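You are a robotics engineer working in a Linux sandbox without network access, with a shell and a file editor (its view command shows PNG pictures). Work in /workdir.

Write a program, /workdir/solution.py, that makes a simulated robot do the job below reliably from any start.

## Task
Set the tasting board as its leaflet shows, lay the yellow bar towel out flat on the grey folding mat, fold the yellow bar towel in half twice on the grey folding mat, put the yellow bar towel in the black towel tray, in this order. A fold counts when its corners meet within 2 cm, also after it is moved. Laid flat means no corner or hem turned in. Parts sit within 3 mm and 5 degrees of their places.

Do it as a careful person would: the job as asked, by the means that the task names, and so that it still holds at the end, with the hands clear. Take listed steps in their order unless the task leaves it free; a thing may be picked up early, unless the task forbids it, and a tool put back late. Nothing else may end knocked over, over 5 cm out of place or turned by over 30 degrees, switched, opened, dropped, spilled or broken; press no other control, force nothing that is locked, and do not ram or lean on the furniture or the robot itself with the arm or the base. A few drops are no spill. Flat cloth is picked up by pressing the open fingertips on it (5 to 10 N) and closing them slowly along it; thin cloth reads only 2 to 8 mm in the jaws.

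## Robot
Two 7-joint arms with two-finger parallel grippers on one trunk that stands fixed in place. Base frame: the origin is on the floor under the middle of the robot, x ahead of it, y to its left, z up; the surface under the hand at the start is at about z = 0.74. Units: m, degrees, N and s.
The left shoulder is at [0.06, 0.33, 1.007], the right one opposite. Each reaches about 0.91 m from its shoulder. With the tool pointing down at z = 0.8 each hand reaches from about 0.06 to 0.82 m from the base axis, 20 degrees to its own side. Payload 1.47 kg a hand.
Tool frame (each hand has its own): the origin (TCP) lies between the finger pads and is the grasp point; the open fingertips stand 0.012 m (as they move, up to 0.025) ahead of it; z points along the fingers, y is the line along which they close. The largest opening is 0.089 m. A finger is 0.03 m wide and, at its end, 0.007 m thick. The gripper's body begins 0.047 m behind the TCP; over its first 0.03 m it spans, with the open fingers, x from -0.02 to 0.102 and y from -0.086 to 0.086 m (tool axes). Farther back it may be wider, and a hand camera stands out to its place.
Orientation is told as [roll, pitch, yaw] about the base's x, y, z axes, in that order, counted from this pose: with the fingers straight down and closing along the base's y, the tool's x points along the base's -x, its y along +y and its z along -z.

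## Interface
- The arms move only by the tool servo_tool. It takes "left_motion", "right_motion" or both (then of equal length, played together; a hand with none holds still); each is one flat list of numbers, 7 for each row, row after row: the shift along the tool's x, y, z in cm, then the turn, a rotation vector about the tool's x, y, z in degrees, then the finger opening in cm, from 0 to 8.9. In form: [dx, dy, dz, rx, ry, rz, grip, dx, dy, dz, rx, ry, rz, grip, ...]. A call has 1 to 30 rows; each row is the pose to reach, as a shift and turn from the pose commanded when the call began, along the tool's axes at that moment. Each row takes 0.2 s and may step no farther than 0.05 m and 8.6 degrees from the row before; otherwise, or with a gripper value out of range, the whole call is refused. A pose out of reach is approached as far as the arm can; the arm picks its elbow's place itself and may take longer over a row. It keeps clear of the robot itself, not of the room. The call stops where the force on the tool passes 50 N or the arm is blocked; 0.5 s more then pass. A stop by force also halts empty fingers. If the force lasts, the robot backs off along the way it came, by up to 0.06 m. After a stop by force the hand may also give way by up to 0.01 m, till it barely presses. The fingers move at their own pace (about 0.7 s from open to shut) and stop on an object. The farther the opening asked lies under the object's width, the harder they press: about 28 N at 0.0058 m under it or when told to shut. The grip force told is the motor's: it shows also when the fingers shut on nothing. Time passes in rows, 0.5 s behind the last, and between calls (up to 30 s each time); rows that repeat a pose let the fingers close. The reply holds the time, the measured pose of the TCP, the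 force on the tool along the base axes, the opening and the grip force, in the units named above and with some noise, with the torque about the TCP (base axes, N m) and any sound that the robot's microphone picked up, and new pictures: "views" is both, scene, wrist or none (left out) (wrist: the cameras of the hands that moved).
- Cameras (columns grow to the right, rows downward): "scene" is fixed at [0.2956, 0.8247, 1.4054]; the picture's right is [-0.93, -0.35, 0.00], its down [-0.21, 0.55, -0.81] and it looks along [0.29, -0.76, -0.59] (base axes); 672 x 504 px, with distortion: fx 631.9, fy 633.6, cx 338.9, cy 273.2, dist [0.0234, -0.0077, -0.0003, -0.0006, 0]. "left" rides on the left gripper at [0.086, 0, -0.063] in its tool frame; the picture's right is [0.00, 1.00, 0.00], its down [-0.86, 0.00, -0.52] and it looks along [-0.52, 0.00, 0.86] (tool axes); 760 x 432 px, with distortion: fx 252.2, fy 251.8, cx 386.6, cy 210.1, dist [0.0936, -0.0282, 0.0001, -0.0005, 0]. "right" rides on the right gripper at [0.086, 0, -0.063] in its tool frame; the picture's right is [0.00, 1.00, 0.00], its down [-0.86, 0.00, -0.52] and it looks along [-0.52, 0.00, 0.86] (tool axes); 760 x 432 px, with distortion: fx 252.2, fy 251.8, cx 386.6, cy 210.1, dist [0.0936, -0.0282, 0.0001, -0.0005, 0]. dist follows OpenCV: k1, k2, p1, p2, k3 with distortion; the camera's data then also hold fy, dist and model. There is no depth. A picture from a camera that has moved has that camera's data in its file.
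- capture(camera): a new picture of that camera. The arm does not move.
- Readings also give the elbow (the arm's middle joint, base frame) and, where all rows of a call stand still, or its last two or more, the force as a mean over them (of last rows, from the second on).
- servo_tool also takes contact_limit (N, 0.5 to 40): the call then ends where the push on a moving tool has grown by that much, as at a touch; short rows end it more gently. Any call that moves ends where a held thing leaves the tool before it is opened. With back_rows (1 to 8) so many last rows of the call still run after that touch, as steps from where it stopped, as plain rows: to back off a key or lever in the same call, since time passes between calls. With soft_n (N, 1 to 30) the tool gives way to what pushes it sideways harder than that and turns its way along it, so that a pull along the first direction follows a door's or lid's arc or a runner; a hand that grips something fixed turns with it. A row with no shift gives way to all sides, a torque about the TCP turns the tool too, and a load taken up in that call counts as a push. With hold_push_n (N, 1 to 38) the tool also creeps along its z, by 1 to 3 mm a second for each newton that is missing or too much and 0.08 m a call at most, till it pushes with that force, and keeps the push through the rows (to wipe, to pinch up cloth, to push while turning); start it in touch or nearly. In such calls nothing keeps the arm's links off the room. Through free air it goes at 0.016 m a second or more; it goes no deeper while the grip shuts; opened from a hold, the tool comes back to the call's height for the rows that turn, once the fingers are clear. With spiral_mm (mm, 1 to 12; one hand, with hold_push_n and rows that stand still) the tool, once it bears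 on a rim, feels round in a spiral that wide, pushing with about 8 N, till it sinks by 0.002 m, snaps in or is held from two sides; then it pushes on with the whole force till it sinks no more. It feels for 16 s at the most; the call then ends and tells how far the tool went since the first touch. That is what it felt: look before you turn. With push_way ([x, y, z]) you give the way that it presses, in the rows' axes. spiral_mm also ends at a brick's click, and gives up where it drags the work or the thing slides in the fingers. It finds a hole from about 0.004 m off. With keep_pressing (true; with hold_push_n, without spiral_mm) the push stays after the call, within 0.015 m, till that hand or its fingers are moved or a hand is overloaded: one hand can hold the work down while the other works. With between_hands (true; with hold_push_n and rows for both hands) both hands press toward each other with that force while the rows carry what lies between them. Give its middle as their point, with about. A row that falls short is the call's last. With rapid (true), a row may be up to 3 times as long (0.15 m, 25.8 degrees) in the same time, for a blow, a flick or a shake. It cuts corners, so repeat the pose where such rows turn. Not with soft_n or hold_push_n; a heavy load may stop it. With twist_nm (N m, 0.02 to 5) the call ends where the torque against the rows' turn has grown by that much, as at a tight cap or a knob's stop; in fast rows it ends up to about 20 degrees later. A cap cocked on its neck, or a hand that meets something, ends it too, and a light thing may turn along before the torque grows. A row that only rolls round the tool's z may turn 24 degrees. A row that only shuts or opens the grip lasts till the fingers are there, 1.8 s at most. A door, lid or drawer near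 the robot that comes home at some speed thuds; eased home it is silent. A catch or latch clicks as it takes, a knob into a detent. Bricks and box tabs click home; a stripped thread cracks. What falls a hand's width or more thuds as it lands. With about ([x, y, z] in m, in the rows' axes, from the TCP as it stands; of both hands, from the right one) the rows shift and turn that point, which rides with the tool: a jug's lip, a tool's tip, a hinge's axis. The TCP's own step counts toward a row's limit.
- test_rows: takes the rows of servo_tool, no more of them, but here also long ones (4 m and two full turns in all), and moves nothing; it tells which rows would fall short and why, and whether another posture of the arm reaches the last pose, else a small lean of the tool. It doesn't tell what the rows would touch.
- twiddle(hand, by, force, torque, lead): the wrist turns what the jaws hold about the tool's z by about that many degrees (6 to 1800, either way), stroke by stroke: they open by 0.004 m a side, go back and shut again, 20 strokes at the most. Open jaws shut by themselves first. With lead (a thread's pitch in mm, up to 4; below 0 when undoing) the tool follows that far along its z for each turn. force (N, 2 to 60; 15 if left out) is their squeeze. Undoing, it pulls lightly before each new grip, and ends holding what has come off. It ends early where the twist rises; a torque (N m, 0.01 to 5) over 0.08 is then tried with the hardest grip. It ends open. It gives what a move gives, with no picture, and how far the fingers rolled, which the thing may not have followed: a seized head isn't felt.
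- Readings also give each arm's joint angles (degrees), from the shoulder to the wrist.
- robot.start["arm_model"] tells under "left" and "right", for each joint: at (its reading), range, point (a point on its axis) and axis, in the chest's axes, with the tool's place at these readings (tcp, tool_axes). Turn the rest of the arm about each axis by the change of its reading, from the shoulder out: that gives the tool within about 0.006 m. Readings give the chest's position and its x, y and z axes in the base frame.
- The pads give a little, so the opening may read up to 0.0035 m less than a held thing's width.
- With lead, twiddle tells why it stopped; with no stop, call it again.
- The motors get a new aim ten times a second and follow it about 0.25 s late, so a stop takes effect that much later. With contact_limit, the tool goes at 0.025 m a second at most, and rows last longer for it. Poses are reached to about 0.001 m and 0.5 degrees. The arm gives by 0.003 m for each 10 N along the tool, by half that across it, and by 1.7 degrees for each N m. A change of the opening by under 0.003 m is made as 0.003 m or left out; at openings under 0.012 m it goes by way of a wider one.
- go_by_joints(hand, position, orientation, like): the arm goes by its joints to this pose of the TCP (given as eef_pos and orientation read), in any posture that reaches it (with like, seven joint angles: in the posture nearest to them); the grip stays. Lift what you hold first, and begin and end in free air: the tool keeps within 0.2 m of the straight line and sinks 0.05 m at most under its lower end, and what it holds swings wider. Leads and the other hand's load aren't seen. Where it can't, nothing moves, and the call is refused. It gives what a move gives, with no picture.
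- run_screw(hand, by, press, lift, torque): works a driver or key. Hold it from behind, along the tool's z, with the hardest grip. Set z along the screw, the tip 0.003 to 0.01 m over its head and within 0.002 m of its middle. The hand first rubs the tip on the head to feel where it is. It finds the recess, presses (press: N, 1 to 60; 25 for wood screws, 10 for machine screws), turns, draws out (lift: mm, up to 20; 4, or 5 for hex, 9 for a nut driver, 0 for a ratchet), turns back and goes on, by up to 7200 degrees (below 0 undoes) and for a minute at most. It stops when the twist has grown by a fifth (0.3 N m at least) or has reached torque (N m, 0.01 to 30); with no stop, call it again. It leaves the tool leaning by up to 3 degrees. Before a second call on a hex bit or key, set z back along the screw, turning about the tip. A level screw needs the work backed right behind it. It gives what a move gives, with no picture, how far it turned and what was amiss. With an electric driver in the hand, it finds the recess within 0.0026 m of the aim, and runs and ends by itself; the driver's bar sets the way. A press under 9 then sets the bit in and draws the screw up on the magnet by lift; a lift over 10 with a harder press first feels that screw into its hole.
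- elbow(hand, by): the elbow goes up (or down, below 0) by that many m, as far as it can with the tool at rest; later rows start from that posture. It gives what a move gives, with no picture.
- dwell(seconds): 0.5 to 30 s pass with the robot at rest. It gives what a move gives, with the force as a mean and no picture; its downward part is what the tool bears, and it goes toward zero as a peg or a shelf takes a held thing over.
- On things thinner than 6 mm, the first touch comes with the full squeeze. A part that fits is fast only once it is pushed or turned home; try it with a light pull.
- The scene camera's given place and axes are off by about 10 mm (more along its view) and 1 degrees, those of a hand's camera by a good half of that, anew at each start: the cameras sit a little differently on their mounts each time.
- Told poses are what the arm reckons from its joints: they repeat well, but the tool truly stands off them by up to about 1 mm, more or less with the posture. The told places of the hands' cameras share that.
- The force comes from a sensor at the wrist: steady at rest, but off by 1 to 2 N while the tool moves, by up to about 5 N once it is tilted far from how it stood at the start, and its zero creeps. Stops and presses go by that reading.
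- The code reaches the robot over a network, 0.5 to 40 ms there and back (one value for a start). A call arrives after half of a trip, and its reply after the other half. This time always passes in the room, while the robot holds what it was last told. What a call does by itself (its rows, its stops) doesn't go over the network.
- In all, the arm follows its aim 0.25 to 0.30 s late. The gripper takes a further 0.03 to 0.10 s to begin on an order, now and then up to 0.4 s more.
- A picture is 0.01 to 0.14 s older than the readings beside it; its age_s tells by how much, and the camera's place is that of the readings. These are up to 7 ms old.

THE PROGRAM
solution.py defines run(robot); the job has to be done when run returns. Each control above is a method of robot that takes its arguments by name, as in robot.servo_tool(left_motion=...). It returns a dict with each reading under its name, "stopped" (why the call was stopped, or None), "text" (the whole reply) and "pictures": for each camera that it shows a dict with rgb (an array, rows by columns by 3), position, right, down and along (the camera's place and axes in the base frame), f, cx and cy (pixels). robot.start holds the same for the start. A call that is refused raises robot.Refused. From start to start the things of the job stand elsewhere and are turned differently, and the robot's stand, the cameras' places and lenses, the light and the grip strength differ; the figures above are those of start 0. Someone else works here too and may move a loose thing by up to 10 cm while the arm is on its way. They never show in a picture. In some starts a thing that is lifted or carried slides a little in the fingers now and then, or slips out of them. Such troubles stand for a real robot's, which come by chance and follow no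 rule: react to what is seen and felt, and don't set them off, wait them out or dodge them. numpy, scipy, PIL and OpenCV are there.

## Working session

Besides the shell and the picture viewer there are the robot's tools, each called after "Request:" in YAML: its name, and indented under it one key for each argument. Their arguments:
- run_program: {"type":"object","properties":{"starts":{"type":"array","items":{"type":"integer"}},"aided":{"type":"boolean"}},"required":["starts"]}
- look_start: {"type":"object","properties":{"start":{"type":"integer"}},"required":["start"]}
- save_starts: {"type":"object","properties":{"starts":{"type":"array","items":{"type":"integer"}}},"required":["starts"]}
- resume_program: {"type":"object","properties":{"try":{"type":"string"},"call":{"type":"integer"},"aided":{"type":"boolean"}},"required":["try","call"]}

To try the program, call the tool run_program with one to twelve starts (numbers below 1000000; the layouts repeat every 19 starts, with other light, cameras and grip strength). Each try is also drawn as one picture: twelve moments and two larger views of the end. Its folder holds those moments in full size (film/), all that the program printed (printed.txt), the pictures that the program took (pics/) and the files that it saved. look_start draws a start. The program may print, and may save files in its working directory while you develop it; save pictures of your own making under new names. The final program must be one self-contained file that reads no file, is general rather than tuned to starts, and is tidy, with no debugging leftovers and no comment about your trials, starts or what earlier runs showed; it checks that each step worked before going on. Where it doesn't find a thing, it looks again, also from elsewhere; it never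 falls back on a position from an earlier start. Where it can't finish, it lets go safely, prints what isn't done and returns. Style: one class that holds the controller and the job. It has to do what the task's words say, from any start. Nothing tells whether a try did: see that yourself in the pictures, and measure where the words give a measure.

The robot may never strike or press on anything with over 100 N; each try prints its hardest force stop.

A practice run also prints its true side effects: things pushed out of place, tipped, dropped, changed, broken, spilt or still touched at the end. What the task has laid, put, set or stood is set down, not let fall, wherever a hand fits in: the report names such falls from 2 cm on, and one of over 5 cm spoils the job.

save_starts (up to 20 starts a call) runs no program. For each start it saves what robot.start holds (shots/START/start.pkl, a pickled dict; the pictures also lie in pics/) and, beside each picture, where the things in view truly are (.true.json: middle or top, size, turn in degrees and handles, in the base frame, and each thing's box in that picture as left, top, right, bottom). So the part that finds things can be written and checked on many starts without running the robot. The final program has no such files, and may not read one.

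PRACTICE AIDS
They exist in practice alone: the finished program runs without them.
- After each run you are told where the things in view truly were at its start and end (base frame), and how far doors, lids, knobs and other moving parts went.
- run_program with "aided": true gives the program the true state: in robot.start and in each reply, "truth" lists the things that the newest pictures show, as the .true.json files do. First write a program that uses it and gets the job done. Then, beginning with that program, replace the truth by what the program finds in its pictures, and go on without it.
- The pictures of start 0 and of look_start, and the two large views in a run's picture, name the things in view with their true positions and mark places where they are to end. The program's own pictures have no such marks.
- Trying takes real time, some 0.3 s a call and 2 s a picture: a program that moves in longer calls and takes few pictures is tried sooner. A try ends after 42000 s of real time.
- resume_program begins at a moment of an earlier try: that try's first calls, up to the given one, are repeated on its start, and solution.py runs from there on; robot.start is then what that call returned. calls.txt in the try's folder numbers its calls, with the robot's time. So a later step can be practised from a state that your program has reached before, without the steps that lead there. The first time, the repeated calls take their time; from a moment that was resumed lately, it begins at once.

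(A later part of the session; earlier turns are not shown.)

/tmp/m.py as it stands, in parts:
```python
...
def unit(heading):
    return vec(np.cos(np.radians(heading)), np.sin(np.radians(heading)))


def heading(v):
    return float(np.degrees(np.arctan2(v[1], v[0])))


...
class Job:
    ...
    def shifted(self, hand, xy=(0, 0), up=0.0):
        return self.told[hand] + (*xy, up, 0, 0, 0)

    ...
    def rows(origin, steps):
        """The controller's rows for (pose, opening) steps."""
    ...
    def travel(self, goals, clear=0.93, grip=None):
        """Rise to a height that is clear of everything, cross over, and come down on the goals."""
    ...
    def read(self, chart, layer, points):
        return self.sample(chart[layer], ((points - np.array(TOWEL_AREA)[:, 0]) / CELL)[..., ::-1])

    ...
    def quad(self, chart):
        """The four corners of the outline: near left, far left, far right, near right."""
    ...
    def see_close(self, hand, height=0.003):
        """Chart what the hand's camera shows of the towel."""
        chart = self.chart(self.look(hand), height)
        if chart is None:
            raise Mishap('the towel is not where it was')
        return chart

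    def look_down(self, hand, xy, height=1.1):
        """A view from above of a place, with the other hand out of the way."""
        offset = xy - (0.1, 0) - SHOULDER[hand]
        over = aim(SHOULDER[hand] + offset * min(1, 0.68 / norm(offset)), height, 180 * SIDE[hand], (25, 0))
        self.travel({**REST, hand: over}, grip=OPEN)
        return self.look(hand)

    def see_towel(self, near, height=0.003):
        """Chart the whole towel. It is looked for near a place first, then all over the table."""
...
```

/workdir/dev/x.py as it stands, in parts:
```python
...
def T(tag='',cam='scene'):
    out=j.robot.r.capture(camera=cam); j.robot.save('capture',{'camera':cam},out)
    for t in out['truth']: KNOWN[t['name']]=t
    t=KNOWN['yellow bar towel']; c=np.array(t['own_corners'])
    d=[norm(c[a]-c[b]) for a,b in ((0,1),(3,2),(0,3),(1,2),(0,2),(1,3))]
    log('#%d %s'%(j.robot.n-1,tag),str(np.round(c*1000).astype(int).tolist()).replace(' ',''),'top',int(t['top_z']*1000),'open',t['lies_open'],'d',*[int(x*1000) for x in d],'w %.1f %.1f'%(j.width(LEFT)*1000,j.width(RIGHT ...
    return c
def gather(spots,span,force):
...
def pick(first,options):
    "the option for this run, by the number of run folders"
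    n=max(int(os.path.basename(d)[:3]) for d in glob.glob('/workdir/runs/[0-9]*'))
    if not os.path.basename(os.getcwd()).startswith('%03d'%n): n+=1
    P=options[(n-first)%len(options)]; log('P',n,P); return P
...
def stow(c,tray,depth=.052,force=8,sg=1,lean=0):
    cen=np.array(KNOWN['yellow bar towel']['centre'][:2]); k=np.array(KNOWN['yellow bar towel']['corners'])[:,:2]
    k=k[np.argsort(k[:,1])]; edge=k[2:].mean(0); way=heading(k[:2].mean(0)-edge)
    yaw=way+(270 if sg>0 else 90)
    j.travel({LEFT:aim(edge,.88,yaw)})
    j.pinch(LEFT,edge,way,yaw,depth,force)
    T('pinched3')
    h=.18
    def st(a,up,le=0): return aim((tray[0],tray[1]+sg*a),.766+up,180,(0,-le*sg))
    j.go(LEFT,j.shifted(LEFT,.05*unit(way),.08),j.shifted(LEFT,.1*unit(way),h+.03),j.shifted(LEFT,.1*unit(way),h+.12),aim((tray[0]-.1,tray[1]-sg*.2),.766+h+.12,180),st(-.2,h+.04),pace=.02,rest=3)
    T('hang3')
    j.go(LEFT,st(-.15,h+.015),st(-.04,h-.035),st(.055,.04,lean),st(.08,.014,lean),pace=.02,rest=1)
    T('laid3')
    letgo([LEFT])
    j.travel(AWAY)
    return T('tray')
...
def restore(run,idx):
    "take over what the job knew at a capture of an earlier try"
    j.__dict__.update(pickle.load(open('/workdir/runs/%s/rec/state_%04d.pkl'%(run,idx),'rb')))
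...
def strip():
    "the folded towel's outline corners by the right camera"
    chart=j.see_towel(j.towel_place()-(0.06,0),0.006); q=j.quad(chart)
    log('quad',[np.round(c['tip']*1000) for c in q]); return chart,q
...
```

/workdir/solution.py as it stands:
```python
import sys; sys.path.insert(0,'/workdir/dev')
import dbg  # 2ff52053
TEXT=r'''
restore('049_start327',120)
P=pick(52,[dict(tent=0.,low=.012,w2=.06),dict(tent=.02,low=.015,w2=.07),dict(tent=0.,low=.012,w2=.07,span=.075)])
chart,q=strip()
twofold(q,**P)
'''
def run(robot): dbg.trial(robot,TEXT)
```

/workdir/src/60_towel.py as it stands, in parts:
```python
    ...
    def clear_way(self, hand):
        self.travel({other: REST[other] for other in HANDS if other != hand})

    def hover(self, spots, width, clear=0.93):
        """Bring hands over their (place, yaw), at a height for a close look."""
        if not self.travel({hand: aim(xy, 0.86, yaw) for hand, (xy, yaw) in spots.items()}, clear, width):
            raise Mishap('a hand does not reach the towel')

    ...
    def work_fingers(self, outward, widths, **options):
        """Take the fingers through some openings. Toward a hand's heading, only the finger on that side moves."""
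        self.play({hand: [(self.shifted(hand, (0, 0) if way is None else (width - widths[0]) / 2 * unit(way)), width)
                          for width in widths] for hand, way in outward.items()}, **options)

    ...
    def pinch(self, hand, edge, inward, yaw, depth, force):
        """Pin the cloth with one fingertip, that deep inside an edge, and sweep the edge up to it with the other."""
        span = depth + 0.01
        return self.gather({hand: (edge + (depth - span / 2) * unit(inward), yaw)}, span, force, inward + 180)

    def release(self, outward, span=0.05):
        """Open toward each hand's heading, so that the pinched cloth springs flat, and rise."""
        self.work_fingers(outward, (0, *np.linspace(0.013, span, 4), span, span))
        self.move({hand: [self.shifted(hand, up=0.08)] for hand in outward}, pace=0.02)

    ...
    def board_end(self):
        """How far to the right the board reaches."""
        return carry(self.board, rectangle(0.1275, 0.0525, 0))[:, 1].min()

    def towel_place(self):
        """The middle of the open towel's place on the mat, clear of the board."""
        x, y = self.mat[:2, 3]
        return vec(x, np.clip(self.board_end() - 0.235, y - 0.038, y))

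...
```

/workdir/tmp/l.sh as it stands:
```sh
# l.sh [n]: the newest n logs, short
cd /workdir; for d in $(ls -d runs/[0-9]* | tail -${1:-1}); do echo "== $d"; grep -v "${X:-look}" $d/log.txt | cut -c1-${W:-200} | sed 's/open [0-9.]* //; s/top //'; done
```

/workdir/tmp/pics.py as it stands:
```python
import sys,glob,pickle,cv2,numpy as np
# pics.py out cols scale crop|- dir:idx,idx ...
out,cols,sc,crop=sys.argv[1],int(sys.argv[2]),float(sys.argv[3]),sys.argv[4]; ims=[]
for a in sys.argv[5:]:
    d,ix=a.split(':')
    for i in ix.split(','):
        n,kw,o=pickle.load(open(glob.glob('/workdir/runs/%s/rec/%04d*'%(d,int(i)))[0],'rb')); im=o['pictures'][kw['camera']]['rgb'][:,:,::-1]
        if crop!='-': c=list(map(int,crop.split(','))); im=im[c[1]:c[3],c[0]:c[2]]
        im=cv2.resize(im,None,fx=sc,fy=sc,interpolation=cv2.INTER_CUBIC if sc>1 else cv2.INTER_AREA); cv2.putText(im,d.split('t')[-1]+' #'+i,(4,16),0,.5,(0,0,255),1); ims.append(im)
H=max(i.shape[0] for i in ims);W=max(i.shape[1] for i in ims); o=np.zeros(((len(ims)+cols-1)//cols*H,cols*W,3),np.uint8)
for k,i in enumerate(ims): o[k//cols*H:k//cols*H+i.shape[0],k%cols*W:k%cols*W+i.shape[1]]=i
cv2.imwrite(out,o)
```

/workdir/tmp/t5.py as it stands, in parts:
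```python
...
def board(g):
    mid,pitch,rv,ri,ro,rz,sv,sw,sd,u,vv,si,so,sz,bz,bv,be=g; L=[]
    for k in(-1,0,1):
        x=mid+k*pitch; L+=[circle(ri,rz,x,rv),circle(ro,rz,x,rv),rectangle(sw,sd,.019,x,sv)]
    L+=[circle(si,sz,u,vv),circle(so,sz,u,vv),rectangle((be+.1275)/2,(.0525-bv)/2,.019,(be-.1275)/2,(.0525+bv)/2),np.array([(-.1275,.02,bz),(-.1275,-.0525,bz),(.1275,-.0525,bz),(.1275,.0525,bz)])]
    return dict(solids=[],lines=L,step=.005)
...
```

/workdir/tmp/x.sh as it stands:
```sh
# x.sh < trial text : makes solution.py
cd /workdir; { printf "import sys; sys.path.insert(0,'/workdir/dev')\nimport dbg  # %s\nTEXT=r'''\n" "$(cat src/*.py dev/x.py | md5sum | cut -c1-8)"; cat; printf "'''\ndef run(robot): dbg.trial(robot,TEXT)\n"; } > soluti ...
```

View /workdir/tmp/a.png

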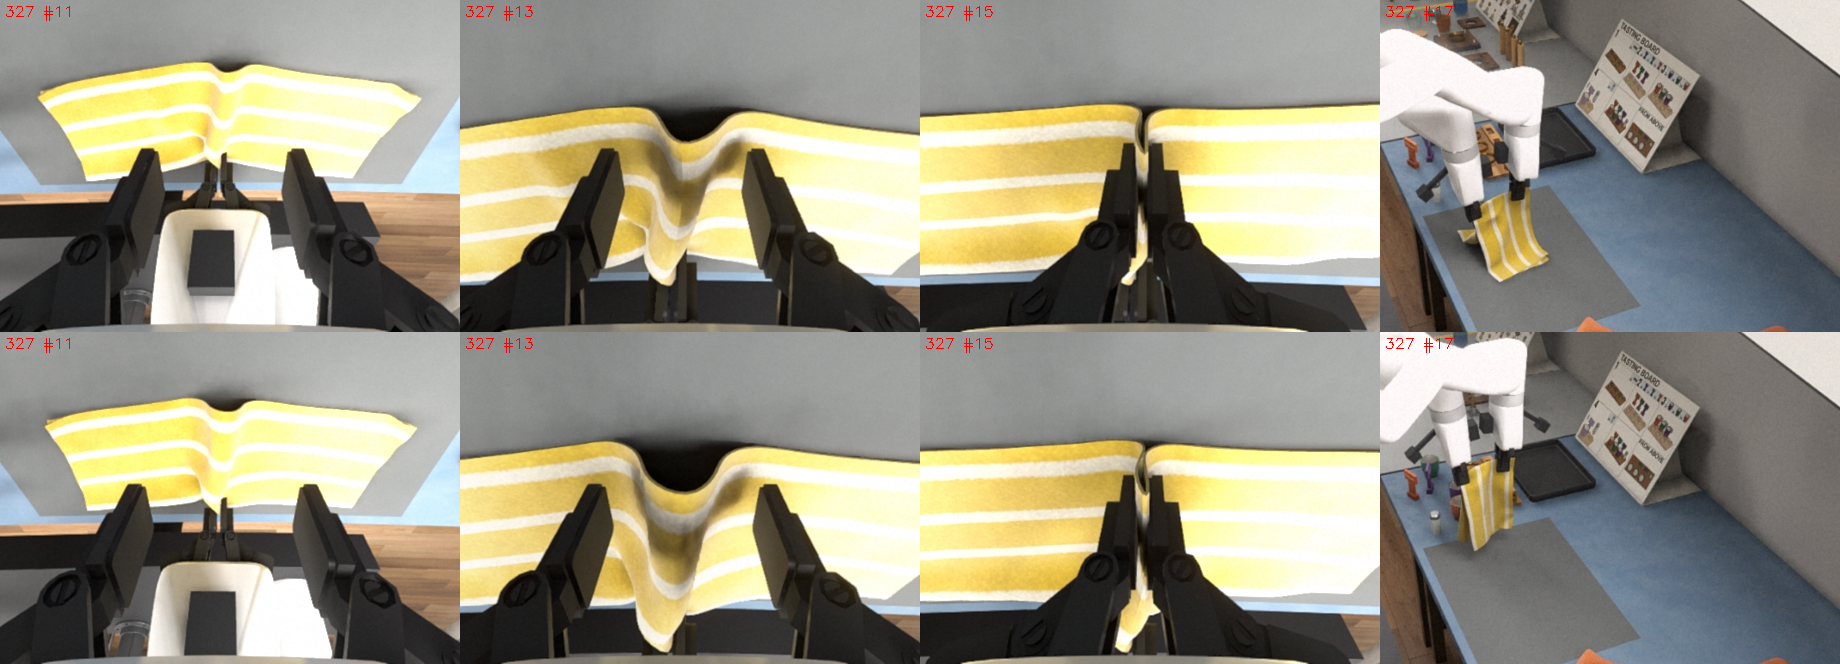

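```bash
cd /workdir; for s in 327 329 332 333 324 325 326 334 337 340 341; do echo "== $s"; grep -B1 "flat?" runs/049_start$s/log.txt | grep -v "^--" | tail -4 | cut -c1-150 | sed 's/look right//; s/open [0-9.]* //'; done; tail -32 runs/049_start339/log.txt | cut -c1-200
```

```text
== 327
#91  [[335,-405,741],[589,-397,760],[609,-7,743],[348,-5,749]] top 760 d 254 261 400 390 483 460
  t190 flat? blunt [ 4.862 -0.104  9.793  3.448] misfit [ -6.335 -16.521  -9.617  -8.76   19.989]
#106  [[335,-405,741],[600,-412,751],[609,-7,743],[343,1,745]] top 751 d 265 266 406 405 483 486
  t225 flat? blunt [ 2.032 -0.102 -0.796  3.446] misfit [-2.962 -1.513 -2.68  -4.843 10.421]
== 329
#106  [[334,-436,741],[598,-447,749],[613,-42,744],[344,-28,741]] top 749 d 264 269 408 405 482 490
  t224 flat? blunt [ 2.72  -0.107  2.038  4.133] misfit [-0.854 -2.005 -2.905 -2.337 10.319]
#115  [[333,-436,741],[598,-447,749],[613,-42,744],[344,-28,741]] top 749 d 265 269 408 405 483 490
  t241 flat? blunt [2.72  0.625 2.038 3.452] misfit [-0.005 -3.742 -2.572 -3.087 10.706]
== 332
#155  [[610,-334,743],[340,-319,749],[353,87,751],[616,71,748]] top 751 d 270 263 405 406 493 477
  t317 flat? blunt [ 2.036  4.136  0.622 -1.518] misfit [-1.866 -2.7    2.023  1.93   9.208]
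#164  [[610,-334,743],[340,-319,749],[353,87,751],[621,77,747]] top 751 d 270 268 411 406 493 485
  t336 flat? blunt [ 2.036  2.036  0.622 -1.518] misfit [3.68  2.166 4.094 0.177 5.437]
== 333
#153  [[520,-329,744],[260,-287,752],[288,103,748],[554,79,748]] top 755 d 263 267 409 391 490 469
  t322 flat? blunt [2.038 1.392 1.392 8.439] misfit [  0.567   1.878  -3.92  -14.15   12.679]
#162  [[520,-329,744],[252,-297,747],[288,103,748],[554,79,748]] top 749 d 269 267 409 401 490 482
  t339 flat? blunt [ 2.801  2.038  0.629 -1.543] misfit [ 0.67   1.479  2.051 -3.426  6.942]
== 324
#107  [[285,-441,741],[547,-449,750],[560,-40,742],[293,-35,745]] top 750 d 262 267 406 409 486 485
  t225 flat? blunt [2.724 1.31  0.621 4.138] misfit [-0.704  1.069 -4.057 -5.175 11.283]
#116  [[284,-441,741],[547,-449,750],[560,-40,742],[293,-35,745]] top 750 d 263 267 406 409 486 485
  t242 flat? blunt [2.724 2.724 0.621 2.724] misfit [-0.704  1.069 -3.23  -4.292 10.891]
== 325
#81  [[284,-426,741],[542,-424,753],[559,-25,743],[293,-22,741]] top 753 d 258 266 404 399 486 473
  t173 flat? blunt [ 6.276 -0.103  8.379  4.173] misfit [-4.172 -8.791 -0.5   -9.883 15.668]
#101  [[283,-426,741],[550,-433,749],[559,-25,743],[292,-18,741]] top 749 d 267 267 408 408 486 488
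  t220 flat? blunt [3.448 0.62  1.311 2.758] misfit [-3.022  0.594 -0.584 -4.257 11.489]
== 326
#99  [[285,-405,741],[550,-412,750],[558,-6,743],[291,3,741]] top 750 d 265 267 408 406 483 489
  t210 flat? blunt [ 2.726 -0.102 -0.796  4.166] misfit [-0.767  0.952  0.05  -3.044 10.994]
#108  [[284,-405,741],[550,-412,750],[558,-6,743],[291,3,741]] top 750 d 266 267 408 406 484 489
  t227 flat? blunt [ 1.312  2.032 -0.102  2.752] misfit [-1.144  0.052  0.7   -2.458 10.954]
== 334
#101  [[285,-407,741],[540,-401,758],[557,-6,743],[290,-1,745]] top 758 d 255 267 406 395 484 471
  t213 flat? blunt [2.032 2.032 4.834 3.446] misfit [ -1.904 -10.049  -9.837  -5.048  15.985]
#110  [[289,-415,741],[557,-419,749],[559,-11,743],[293,-8,745]] top 750 d 268 266 407 408 485 488
  t230 flat? blunt [1.313 2.028 1.313 2.727] misfit [-3.026 -0.372 -0.252 -3.463 10.011]
== 337
#98  [[288,-418,741],[556,-424,748],[561,-13,741],[301,-18,751]] top 751 d 268 260 400 411 488 479
  t201 flat? blunt [ 6.965  2.035 -0.104  3.449] misfit [-7.236  2.035  1.414 -9.09  13.311]
#107  [[288,-418,741],[556,-424,748],[561,-13,741],[295,-11,747]] top 750 d 268 266 407 411 488 488
  t223 flat? blunt [-0.793  2.724 -0.104  3.449] misfit [-3.426  1.765  1.938 -3.009  9.234]
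== 340
#93  [[286,-406,741],[542,-401,751],[557,-5,742],[293,-2,741]] top 751 d 256 264 404 396 483 470
  t194 flat? blunt [4.14  2.032 4.14  4.14 ] misfit [ -6.364 -10.916 -10.339  -9.174  19.552]
#113  [[289,-414,741],[557,-418,748],[559,-10,742],[294,-6,741]] top 749 d 268 265 408 408 485 488
  t241 flat? blunt [2.727 0.614 0.614 2.727] misfit [-4.364  0.033  1.704 -4.352 11.633]
== 341
#108  [[294,-311,741],[562,-309,748],[561,100,743],[294,100,741]] top 749 d 268 267 411 409 490 489
  t218 flat? blunt [4.142 1.313 1.313 2.736] misfit [-3.07   1.348  2.53  -0.368 10.445]
#117  [[294,-311,741],[562,-309,748],[561,100,743],[294,100,741]] top 749 d 268 267 411 409 490 489
  t236 flat? blunt [ 2.728 -0.101 -0.101  3.439] misfit [-3.069  3.348  2.539 -0.368  9.906]
#115 look right [[260,-37,746],[461,-116,751],[491,-248,741],[326,-143,742]] top 795 open 0.35 d 216 195 124 135 312 137
  t233 corner right [ 0.241 -0.259] [array([ 0.265, -0.251])]
  t241 gather [4.4]
#122 look left [[243,-46,750],[462,-121,751],[485,-252,741],[325,-135,745]] top 793 open 0.35 d 231 198 121 133 317 137
  t247 corner left [ 0.257 -0.043] [array([ 0.239, -0.047])]
  t255 gather [1.6]
#130 look left [[240,-54,748],[460,-120,751],[485,-252,741],[323,-134,744]] top 793 open 0.34 d 229 200 115 134 315 137
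  t260 corner left [ 0.257 -0.043] [array([ 0.24 , -0.053])]
  t267 gather [3.2]
  t276 taut 0.206 4.8
#142 look right [[249,-51,745],[499,-132,751],[491,-287,741],[332,-169,741]] top 775 open 0.48 d 262 198 144 155 338 171
#144 look right [[249,-51,745],[499,-132,751],[491,-287,741],[332,-169,741]] top 775 open 0.48 d 262 198 144 155 338 171
#146 look right [[249,-51,745],[499,-132,751],[491,-287,741],[332,-169,741]] top 775 open 0.48 d 262 198 144 155 338 171
#148 look right [[249,-51,745],[499,-132,751],[491,-287,741],[332,-169,741]] top 775 open 0.48 d 262 198 144 155 338 171
#150 look right [[249,-51,745],[499,-132,751],[491,-287,741],[332,-169,741]] top 775 open 0.48 d 262 198 144 155 338 171
Traceback (most recent call last):
  File "/workdir/dev/dbg.py", line 34, in launch
    if step: step(j,g)
             ~~~~^^^^^
  File "/workdir/dev/dbg.py", line 40, in step
    g.update(j=j,log=log); exec(compile(open('/workdir/dev/x.py').read(),'x.py','exec'),g); exec(compile(text,'trial','exec'),g)
                                                                                            ~~~~^^^^^^^^^^^^^^^^^^^^^^^^^^^^^^^^
  File "trial", line 6, in <module>
  File "x.py", line 175, in quick
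    return j.lay_out()
           ~~~~~~~~~^^
  File "main.py", line 1415, in lay_out
    chart = self.see_towel(self.towel_place() + (0.12, 0.03))
  File "main.py", line 1101, in see_towel
    raise RuntimeError('cannot find the towel')
RuntimeError: cannot find the towel
```

```bash
cd /workdir; cat >> dev/x.py <<'E'
def onefold(q,hand=RIGHT,inset=.008,span=.056,force=6,tent=.01,far=.068,low=.012,w2=.06,sg=1,lean=0,endup=.008,dy=0.,fast=.02):
    way=heading(q[0]['tip']-q[3]['tip']); u=unit(way); n=unit(way-90)
    M=(q[0]['tip']+q[3]['tip'])/2+dy*u; H=(q[1]['tip']+q[2]['tip'])/2+dy*u
    N=M+inset*n; F=M+far*n+((H-M)@u*far/.136)*u
    yaw=way-90+180*SIDE[hand]
    j.travel({**REST,hand:aim(N,.86,yaw)},grip=span)
    j.gather({hand:(N,yaw)},span,force)
    z=TABLE+low+.024
    j.go(hand,aim(N,.773+tent,yaw),pace=.015,rest=1)
    j.work_fingers({hand:None},(0,.013,.025,.04,w2,w2))
    T('tunnel',hand)
    j.go(hand,aim(F,.773+tent+.005,yaw),aim(F,z,yaw),pace=.015,rest=1)
    T('over',hand)
    j.work_fingers({hand:None},(w2,*np.linspace(w2,.013,5),0,0,0))
    T('ridge',hand)
    h=.205-span/2
    y0=j.mat[1,3]-sg*.2; x=j.mat[0,3]-.03
    def st(a,up,le=0): return aim((x,y0+sg*a),.766+up,180*SIDE[hand],(0,-sg*le))
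    j.go(hand,j.shifted(hand,up=h+.02),st(0,h+.04),pace=.02,rest=3)
    T('hang')
    j.go(hand,st(.01,h+.015),st(.15,h-.03,lean/2),st(.26,.035,lean),st(.29,endup,lean),pace=fast,rest=1)
    T('laid',hand)
    j.release({hand:None},.035)
    chart=j.see_towel(vec(x,y0+sg*.17),.01)
    T('fold2',RIGHT)
    return chart
E
sh tmp/x.sh <<'E'
restore('049_start327',120)
P=pick(54,[dict(sg=1),dict(sg=-1,dy=-.002)])
chart,q=strip()
onefold(q,**P)
E
```

```text
(no output)
```

Request:
resume_program:
  try: "049_start327"
  call: 120
  aided: true

```text
start 327: the program ran to its end; ended at 311 s after 23 calls; force stops 0; side effects: none; picture: runs/054_start327/film.png
truly, at the start (base frame, m): tasting board middle [0.545, 0.254, 0.752], turned -91.0 degrees; orange tasting cup middle [0.428, 0.137, 0.766], turned 104.0 degrees; orange name sign middle [0.337, 0.277, 0.78], turned -70.0 degrees; green tasting cup middle [0.415, 0.376, 0.766], turned -69.0 degrees; green name sign middle [0.43, 0.064, 0.78], turned -18.0 degrees; purple tasting cup middle [0.448, 0.215, 0.766], turned 86.0 degrees; purple name sign middle [0.389, 0.293, 0.78], turned 67.0 degrees; cocoa shaker middle [0.351, 0.099, 0.769], turned -8.0 degrees; yellow bar towel middle [0.739, -0.107, 0.744], its own corners [[0.697, 0.081, 0.741], [0.761, -0.061, 0.743], [0.754, -0.193, 0.744], [0.694, 0.014, 0.742]], 44% lying open; grey folding mat top [0.47, -0.2, 0.74], turned 90.0 degrees; black towel tray inside top [0.72, 0.255, 0.744], turned 90.0 degrees; black towel tray middle [0.72, 0.255, 0.752], turned -90.0 degrees
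truly, at the end (base frame, m): tasting board middle [0.545, 0.254, 0.752], turned -91.0 degrees; orange tasting cup middle [0.428, 0.137, 0.766], turned 104.0 degrees; orange name sign middle [0.337, 0.277, 0.78], turned -70.0 degrees; green tasting cup middle [0.415, 0.376, 0.766], turned -69.0 degrees; green name sign middle [0.43, 0.064, 0.78], turned -18.0 degrees; purple tasting cup middle [0.448, 0.215, 0.766], turned 86.0 degrees; purple name sign middle [0.389, 0.293, 0.78], turned 67.0 degrees; cocoa shaker middle [0.351, 0.099, 0.769], turned -8.0 degrees; yellow bar towel middle [0.435, -0.181, 0.745], its own corners [[0.514, -0.288, 0.744], [0.517, -0.281, 0.752], [0.477, -0.263, 0.741], [0.461, -0.281, 0.743]], 30% lying open; grey folding mat top [0.47, -0.2, 0.74], turned 90.0 degrees; black towel tray inside top [0.72, 0.255, 0.744], turned 90.0 degrees
```

Request:
resume_program:
  try: "049_start327"
  call: 120
  aided: true

```text
start 327: the program ran to its end; ended at 309 s after 23 calls; force stops 0; side effects: none; picture: runs/055_start327/film.png
truly, at the start (base frame, m): tasting board middle [0.545, 0.254, 0.752], turned -91.0 degrees; orange tasting cup middle [0.428, 0.137, 0.766], turned 104.0 degrees; orange name sign middle [0.337, 0.277, 0.78], turned -70.0 degrees; green tasting cup middle [0.415, 0.376, 0.766], turned -69.0 degrees; green name sign middle [0.43, 0.064, 0.78], turned -18.0 degrees; purple tasting cup middle [0.448, 0.215, 0.766], turned 86.0 degrees; purple name sign middle [0.389, 0.293, 0.78], turned 67.0 degrees; cocoa shaker middle [0.351, 0.099, 0.769], turned -8.0 degrees; yellow bar towel middle [0.739, -0.107, 0.744], its own corners [[0.697, 0.081, 0.741], [0.761, -0.061, 0.743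], [0.754, -0.193, 0.744], [0.694, 0.014, 0.742]], 44% lying open; grey folding mat top [0.47, -0.2, 0.74], turned 90.0 degrees; black towel tray inside top [0.72, 0.255, 0.744], turned 90.0 degrees; black towel tray middle [0.72, 0.255, 0.752], turned -90.0 degrees
truly, at the end (base frame, m): tasting board middle [0.545, 0.254, 0.752], turned -91.0 degrees; orange tasting cup middle [0.428, 0.137, 0.766], turned 104.0 degrees; orange name sign middle [0.337, 0.277, 0.78], turned -70.0 degrees; green tasting cup middle [0.415, 0.376, 0.766], turned -69.0 degrees; green name sign middle [0.43, 0.064, 0.78], turned -18.0 degrees; purple tasting cup middle [0.448, 0.215, 0.766], turned 86.0 degrees; purple name sign middle [0.389, 0.293, 0.78], turned 67.0 degrees; cocoa shaker middle [0.351, 0.099, 0.769], turned -8.0 degrees; yellow bar towel middle [0.438, -0.217, 0.745], its own corners [[0.516, -0.115, 0.741], [0.513, -0.127, 0.744], [0.477, -0.118, 0.752], [0.464, -0.114, 0.743]], 28% lying open; grey folding mat top [0.47, -0.2, 0.74], turned 90.0 degrees; black towel tray inside top [0.72, 0.255, 0.744], turned 90.0 degrees
```

```bash
cd /workdir; cat > tmp/tag.py <<'E'
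"tag.py out cols scale crop n tag,tag : pictures with these tags of the newest n runs"
import sys,glob,re,subprocess
a=sys.argv; args=[]
runs=sorted(glob.glob('/workdir/runs/[0-9]*'))[-int(a[5]):] if a[5].isdigit() else sum([sorted(glob.glob('/workdir/runs/'+p)) for p in a[5].split(',')],[])
for d in runs:
    ix=[m.group(1) for m in re.finditer(r'^#(\d+) (\w+)',open(d+'/log.txt').read(),re.M) if m.group(2) in a[6].split(',')]
    if ix: args.append(d.split('/')[-1]+':'+','.join(ix))
subprocess.run(['python','/workdir/tmp/pics.py',*a[1:5],*args])
E
sh tmp/l.sh 2;  python tmp/tag.py tmp/a.png 5 .85 160,60,620,432 2 tunnel,over,hang,laid,fold2
```

```text
== runs/054_start327
P 54 {'sg': 1}
quad [array([349.,   7.]), array([479.,  -5.]), array([ 481., -415.]), array([ 346., -408.])]
  t278 gather [4.3]
#10 tunnel [[453,-401,744],[458,-396,753],[457,-27,752],[458,-25,741]] 776 d 11 11 376 369 374 371 w 55.5 60.5
#12 over [[453,-401,744],[458,-396,753],[457,-27,752],[458,-25,741]] 776 d 11 11 376 369 374 371 w 55.5 60.5
#14 ridge [[473,-385,744],[477,-378,752],[457,-38,751],[459,-33,742]] 779 d 11 10 352 340 347 345 w 55.5 3.7
#16 hang [[502,-389,766],[500,-421,776],[460,-380,783],[454,-388,775]] 984 d 33 12 48 57 46 56 w 55.5 3.7
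#18 laid [[514,-288,744],[517,-281,752],[476,-263,741],[461,-281,743]] 780 d 11 23 53 46 45 56 w 55.5 3.1
#23 fold2 [[514,-288,744],[517,-281,752],[477,-263,741],[461,-281,743]] 768 d 11 24 53 45 44 56 w 88.3 88.3
== runs/055_start327
P 55 {'sg': -1, 'dy': -0.002}
quad [array([349.,   7.]), array([479.,  -5.]), array([ 481., -415.]), array([ 346., -408.])]
  t281 gather [5.9]
#10 tunnel [[457,-402,744],[461,-397,753],[458,-29,752],[459,-26,741]] 775 d 11 11 376 368 373 371 w 55.5 60.1
#12 over [[457,-402,744],[461,-397,753],[458,-29,752],[459,-26,741]] 775 d 11 11 376 368 373 371 w 55.5 60.1
#14 ridge [[477,-387,744],[480,-381,753],[459,-40,751],[460,-37,741]] 780 d 11 10 350 341 347 344 w 55.5 3.1
#16 hang [[507,0,771],[496,-14,778],[466,23,784],[454,9,778]] 986 d 19 19 54 48 48 47 w 55.5 3.1
#18 laid [[516,-116,741],[513,-127,744],[477,-119,752],[464,-114,743]] 778 d 11 16 52 37 40 50 w 55.5 3.1
#23 fold2 [[516,-115,741],[513,-127,744],[477,-118,752],[464,-114,743]] 777 d 12 16 52 37 40 50 w 88.3 88.3
```

View /workdir/tmp/a.png

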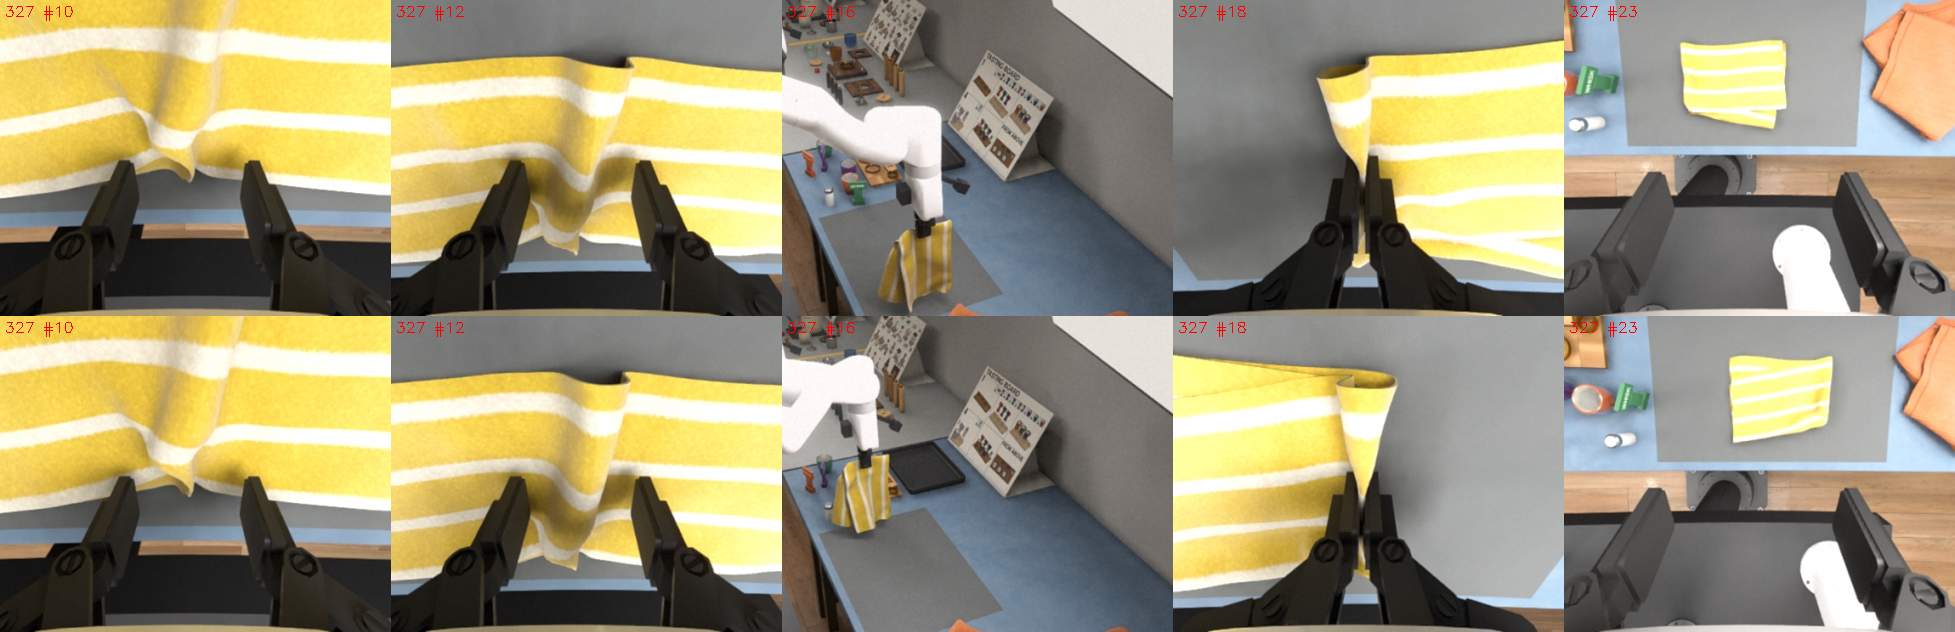

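```bash
cd /workdir; cat >> dev/x.py <<'E'
def sidecarry(chart,depth=.045,force=7,at=.5,lean=20,endup=.018,flip=False):
    q=j.quad(chart); log('quad',[np.round(c['tip']*1000) for c in q])
    way=heading(q[0]['tip']-q[3]['tip']); n=unit(way-90); mid=q[0]['tip']*(1-at)+q[3]['tip']*at
    j.clear_way(LEFT); j.hover({LEFT:(mid+.02*n,way)},depth+.01)
    edge=j.edge(j.see_close(LEFT,.012),mid,way-90); log('edge',edge)
    j.pinch(LEFT,edge,way-90,way,depth,force)
    T('pinched3',LEFT)
    drop=.136-depth
    def st(a,up,le=0):
        p=j.tray[:2,3]+(a,(.5-at)*.205); le=max(le,260*(norm(p-SHOULDER[LEFT])-REACH+.015))
        return aim(p,.766+up,90,(le,0))
    around=aim((j.board[0,3]+.12,j.board_end()-.03),.88+drop,90,(15,0))
    j.go(LEFT,j.shifted(LEFT,.01*n,.04),j.shifted(LEFT,.02*n,drop+.04),pace=.02,rest=2)
    T('lifted3',LEFT)
    j.go(LEFT,j.shifted(LEFT,up=.09),around,st(.1,drop+.12),st(.11,drop+.05),pace=.02,rest=3)
    T('hang3')
    j.go(LEFT,st(.1,drop+.03),st(.07,drop),st(.03,drop-.025,lean/2),st(-.025,.035,lean),st(-.068+depth,endup,lean),pace=.015,rest=1)
    T('laid3',LEFT)
    j.release({LEFT:180},depth)
    j.look_down(LEFT,j.tray[:2,3],1.0)
    T('tray',LEFT)
E
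sh tmp/x.sh <<'E'
restore('049_start324',146)
chart=j.see_towel(j.towel_place()+(-.06,.1),.01)
sidecarry(chart)
E
```

```text
(no output)
```

Request:
resume_program:
  try: "049_start324"
  call: 146
  aided: true

```text
start 324: the program ran to its end; ended at 356 s after 22 calls; force stops 0; side effects: none; picture: runs/056_start324/film.png
truly, at the start (base frame, m): tasting board middle [0.486, 0.126, 0.752], turned -95.0 degrees; orange tasting cup middle [0.372, 0.125, 0.766], turned 72.0 degrees; orange name sign middle [0.267, 0.203, 0.78], turned -82.0 degrees; green tasting cup middle [0.36, 0.414, 0.766], turned -180.0 degrees; green name sign middle [0.285, 0.272, 0.78], turned -74.0 degrees; purple tasting cup middle [0.36, 0.227, 0.766], turned 176.0 degrees; purple name sign middle [0.366, 0.337, 0.78], turned 46.0 degrees; cocoa shaker middle [0.277, 0.091, 0.769], turned 9.0 degrees; yellow bar towel middle [0.683, -0.099, 0.744], its own corners [[0.646, 0.089, 0.741], [0.708, -0.055, 0.743], [0.695, -0.186, 0.744], [0.64, 0.023, 0.742]], 44% lying open; grey folding mat top [0.42, -0.2, 0.74], turned 90.0 degrees; black towel tray inside top [0.67, 0.255, 0.744], turned 90.0 degrees; black towel tray middle [0.67, 0.255, 0.752], turned -90.0 degrees
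truly, at the end (base frame, m): tasting board middle [0.486, 0.126, 0.752], turned -95.0 degrees; orange tasting cup middle [0.372, 0.125, 0.766], turned 72.0 degrees; orange name sign middle [0.267, 0.203, 0.78], turned -82.0 degrees; green tasting cup middle [0.36, 0.414, 0.766], turned -180.0 degrees; green name sign middle [0.285, 0.272, 0.78], turned -74.0 degrees; purple tasting cup middle [0.36, 0.227, 0.766], turned 176.0 degrees; purple name sign middle [0.366, 0.337, 0.78], turned 46.0 degrees; cocoa shaker middle [0.277, 0.091, 0.769], turned 9.0 degrees; yellow bar towel middle [0.699, 0.253, 0.757], its own corners [[0.746, 0.346, 0.749], [0.765, 0.352, 0.758], [0.765, 0.344, 0.748], [0.762, 0.268, 0.751]], 23% lying open; grey folding mat top [0.42, -0.2, 0.74], turned 90.0 degrees; black towel tray inside top [0.67, 0.255, 0.744], turned 90.0 degrees; black towel tray middle [0.67, 0.255, 0.752], turned -90.0 degrees; orange t-shirt middle [0.41, -0.605, 0.749], its own corners (two of the hem, then the upper outer ends) [[0.438, -0.589, 0.748], [0.516, -0.511, 0.755], [0.49, -0.829, 0.741], [0.511, -0.538, 0.748]], the middle of its top edge [0.534, -0.574, 0.742], 46% lying open; leaflet middle [0.924, 0.201, 0.873], turned -89.0 degrees
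```

```bash
cd /workdir; sh tmp/l.sh 1;  python tmp/tag.py tmp/a.png 3 1.2 160,60,620,432 1 pinched3,lifted3,hang3,laid3,tray
```

```text
== runs/056_start324
quad [array([293., -31.]), array([432., -35.]), array([ 444., -236.]), array([ 305., -233.])]
edge [ 0.3   -0.132]
  t330 gather [3.6]
#10 pinched3 [[439,-42,751],[447,-23,741],[441,-32,747],[440,-31,741]] 776 d 22 6 14 12 10 10 w 3.6 88.8
#12 lifted3 [[358,-59,774],[344,-80,744],[347,-81,747],[338,-90,743]] 907 d 39 13 48 4 36 11 w 3.6 88.8
#15 hang3 [[785,319,776],[779,304,747],[781,304,749],[770,301,766]] 911 d 33 20 25 2 31 21 w 3.6 88.8
#17 laid3 [[746,346,750],[765,352,758],[765,344,748],[762,268,752]] 788 d 21 76 79 12 19 84 w 3.6 88.8
#22 tray [[746,346,749],[765,352,758],[765,344,748],[762,268,751]] 788 d 21 76 79 12 19 84 w 88.8 88.8
```

View /workdir/tmp/a.png

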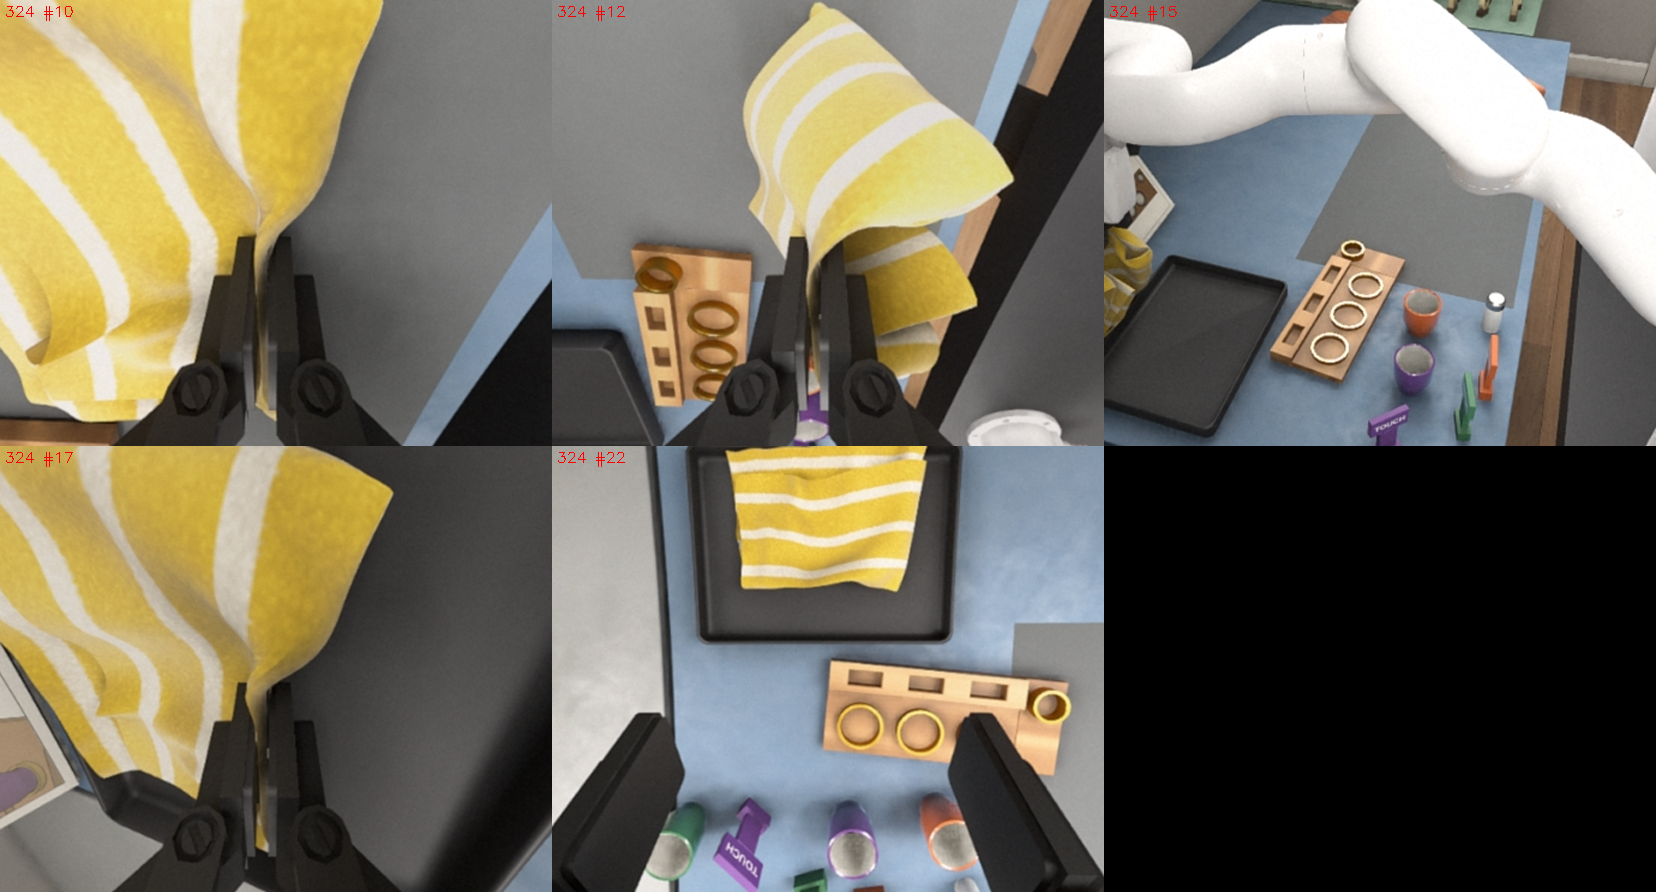

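```bash
cd /workdir; sh tmp/x.sh <<'E'
def test(tag,ways):
    st={h:[(p,0.) for p in ways[h]] for h in ways}
    r=j.robot.r.test_rows(**{h+'_motion':j.rows(j.told[h],st[h]) for h in st})
    log(tag,r['text'].replace('\n',' ')[:330] if 'short' in r['text'] else 'ok')
def pair(c,way,gap,z,yaw0,lean=0):
    "way: heading from right hand to left"
    return {h:aim(vec(*c)+SIDE[h]*gap/2*unit(way),z,yaw0[h]+way,-SIDE[h]*lean*unit(way)) for h in HANDS}
for mx,yc in ((.47,-.25),(.47,-.2),(.47,-.1),(.42,-.238),(.42,-.1),(.37,-.188)):
    for name,way,yaw0,gap,c,h in (('f1o1',180,{LEFT:0,RIGHT:-360},.228,(mx,yc),.21),('f1o2',0,{LEFT:180,RIGHT:-180},.2,(mx-.014,yc),.21),
                              ('f2o2',0,{LEFT:180,RIGHT:-180},.17,(mx-.02,yc+.05),.14)):
        j.travel(REST,grip=.05)
        ok=j.travel(pair(c,way,gap,.93,yaw0))
        P=[pair(c,way,gap,z,yaw0) for z in (.86,.765,.86,.77+h)]+[pair(vec(*c)+s*(vec(mx+.1,yc+.05)-c),way+s*(90-way),gap,.8+h,yaw0) for s in (.25,.5,.75,1)]
        P+=[pair((mx+x,yc+.05),90,gap,z,yaw0) for x,z in ((.13,.78+h),(0,.72+h),(-.11,.775))]
        test('%s %.2f %.3f %s'%(name,mx,yc,ok),{k:[p[k] for p in P] for k in HANDS})
E
```

```text
(no output)
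```

Request:
run_program:
  starts: [327]
  aided: true

```text
start 327: the program ran to its end; ended at 193 s after 64 calls; force stops 0; side effects: none; picture: runs/057_start327/film.png
truly, at the start (base frame, m): tasting board middle [0.545, 0.254, 0.752], turned -91.0 degrees; orange tasting cup middle [0.428, 0.137, 0.766], turned 104.0 degrees; orange name sign middle [0.337, 0.277, 0.78], turned -70.0 degrees; green tasting cup middle [0.415, 0.376, 0.766], turned -69.0 degrees; green name sign middle [0.43, 0.064, 0.78], turned -18.0 degrees; purple tasting cup middle [0.448, 0.215, 0.766], turned 86.0 degrees; purple name sign middle [0.389, 0.293, 0.78], turned 67.0 degrees; cocoa shaker middle [0.351, 0.099, 0.769], turned -8.0 degrees; yellow bar towel middle [0.739, -0.107, 0.744], its own corners [[0.697, 0.081, 0.741], [0.761, -0.061, 0.743], [0.754, -0.193, 0.744], [0.694, 0.014, 0.742]], 44% lying open; grey folding mat top [0.47, -0.2, 0.74], turned 90.0 degrees; black towel tray inside top [0.72, 0.255, 0.744], turned 90.0 degrees; black towel tray middle [0.72, 0.255, 0.752], turned -90.0 degrees
truly, at the end (base frame, m): tasting board middle [0.545, 0.254, 0.752], turned -91.0 degrees; orange tasting cup middle [0.428, 0.137, 0.766], turned 104.0 degrees; orange name sign middle [0.337, 0.277, 0.78], turned -70.0 degrees; green tasting cup middle [0.415, 0.376, 0.766], turned -69.0 degrees; green name sign middle [0.43, 0.064, 0.78], turned -18.0 degrees; purple tasting cup middle [0.448, 0.215, 0.766], turned 86.0 degrees; purple name sign middle [0.389, 0.293, 0.78], turned 67.0 degrees; cocoa shaker middle [0.351, 0.099, 0.769], turned -8.0 degrees; yellow bar towel middle [0.739, -0.107, 0.744], its own corners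 [[0.697, 0.081, 0.741], [0.761, -0.061, 0.743], [0.754, -0.193, 0.744], [0.694, 0.014, 0.742]], 44% lying open; grey folding mat top [0.47, -0.2, 0.74], turned 90.0 degrees; black towel tray inside top [0.72, 0.255, 0.744], turned 90.0 degrees
```

```bash
cd /workdir; W=360 sh tmp/l.sh 1
```

```text
== runs/057_start327
f1o1 0.47 -0.250 True left hand would fall short: row 4, 5 (row 4: the arm would meet the other arm; short by 0.036 m and 0.0 degrees; another posture of the arm reaches the last pose)
#5 !! ['left hand out of reach, approached as far as the arm can: row 19 (row 19: the arm is stretched; short by 0.017 m and 0.0 degrees)']
#8 !! ['left hand out of reach, approached as far as the arm can: row 9 (row 9: the arm is stretched; short by 0.016 m and 0.0 degrees)']
f1o2 0.47 -0.250 False left hand would fall short: row 1, 2, 3, 4, 5, 6, 7, 8, 9 (row 1: the arm is stretched; short by 0.106 m and 0.0 degrees; another posture of the arm reaches the last pose) right hand would fall short: row 5, 6 (row 5: the arm would meet the other arm; short by 0.003 m and 1.0 degrees; another posture of the arm reaches the last 
#10 !! ['left hand out of reach, approached as far as the arm can: row 20 (row 20: the arm is stretched; short by 0.004 m and 0.0 degrees)']
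f2o2 0.47 -0.250 False left hand would fall short: row 4, 5 (row 4: the arm is stretched; short by 0.011 m and 0.0 degrees; no clear posture reaches the last pose from here; it does with the tool turned by [0.0, 15.0, 0.0] degrees about the base axes)
f1o1 0.47 -0.200 True ok
#14 !! ['left hand out of reach, approached as far as the arm can: row 19 (row 19: the arm is stretched; short by 0.004 m and 0.0 degrees)']
#17 !! ['left hand out of reach, approached as far as the arm can: row 9 (row 9: the arm is stretched; short by 0.004 m and 0.0 degrees)']
f1o2 0.47 -0.200 False left hand would fall short: row 1, 2, 3, 4, 5, 6 (row 1: the arm is stretched; short by 0.042 m and 0.0 degrees; another posture of the arm reaches the last pose) right hand would fall short: row 5 (row 5: the arm would meet the other arm; short by 0.04 m and 17.0 degrees; another posture of the arm reaches the last pose)
f2o2 0.47 -0.200 True ok
f1o1 0.47 -0.100 True ok
f1o2 0.47 -0.100 True ok
f2o2 0.47 -0.100 True ok
f1o1 0.42 -0.238 True left hand would fall short: row 4 (row 4: the arm would meet the other arm; short by 0.022 m and 0.0 degrees; another posture of the arm reaches the last pose)
#29 !! ['left hand out of reach, approached as far as the arm can: row 21 (row 21: the arm is stretched; short by 0.017 m and 0.0 degrees)']
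#32 !! ['left hand out of reach, approached as far as the arm can: row 10 (row 10: the arm is stretched; short by 0.016 m and 0.0 degrees)']
f1o2 0.42 -0.238 False left hand would fall short: row 1, 3, 4, 5, 6 (row 1: the arm is stretched; short by 0.02 m and 0.0 degrees; another posture of the arm reaches the last pose)
f2o2 0.42 -0.238 True ok
f1o1 0.42 -0.100 True ok
f1o2 0.42 -0.100 True ok
f2o2 0.42 -0.100 True ok
f1o1 0.37 -0.188 True ok
f1o2 0.37 -0.188 True ok
f2o2 0.37 -0.188 True ok
```

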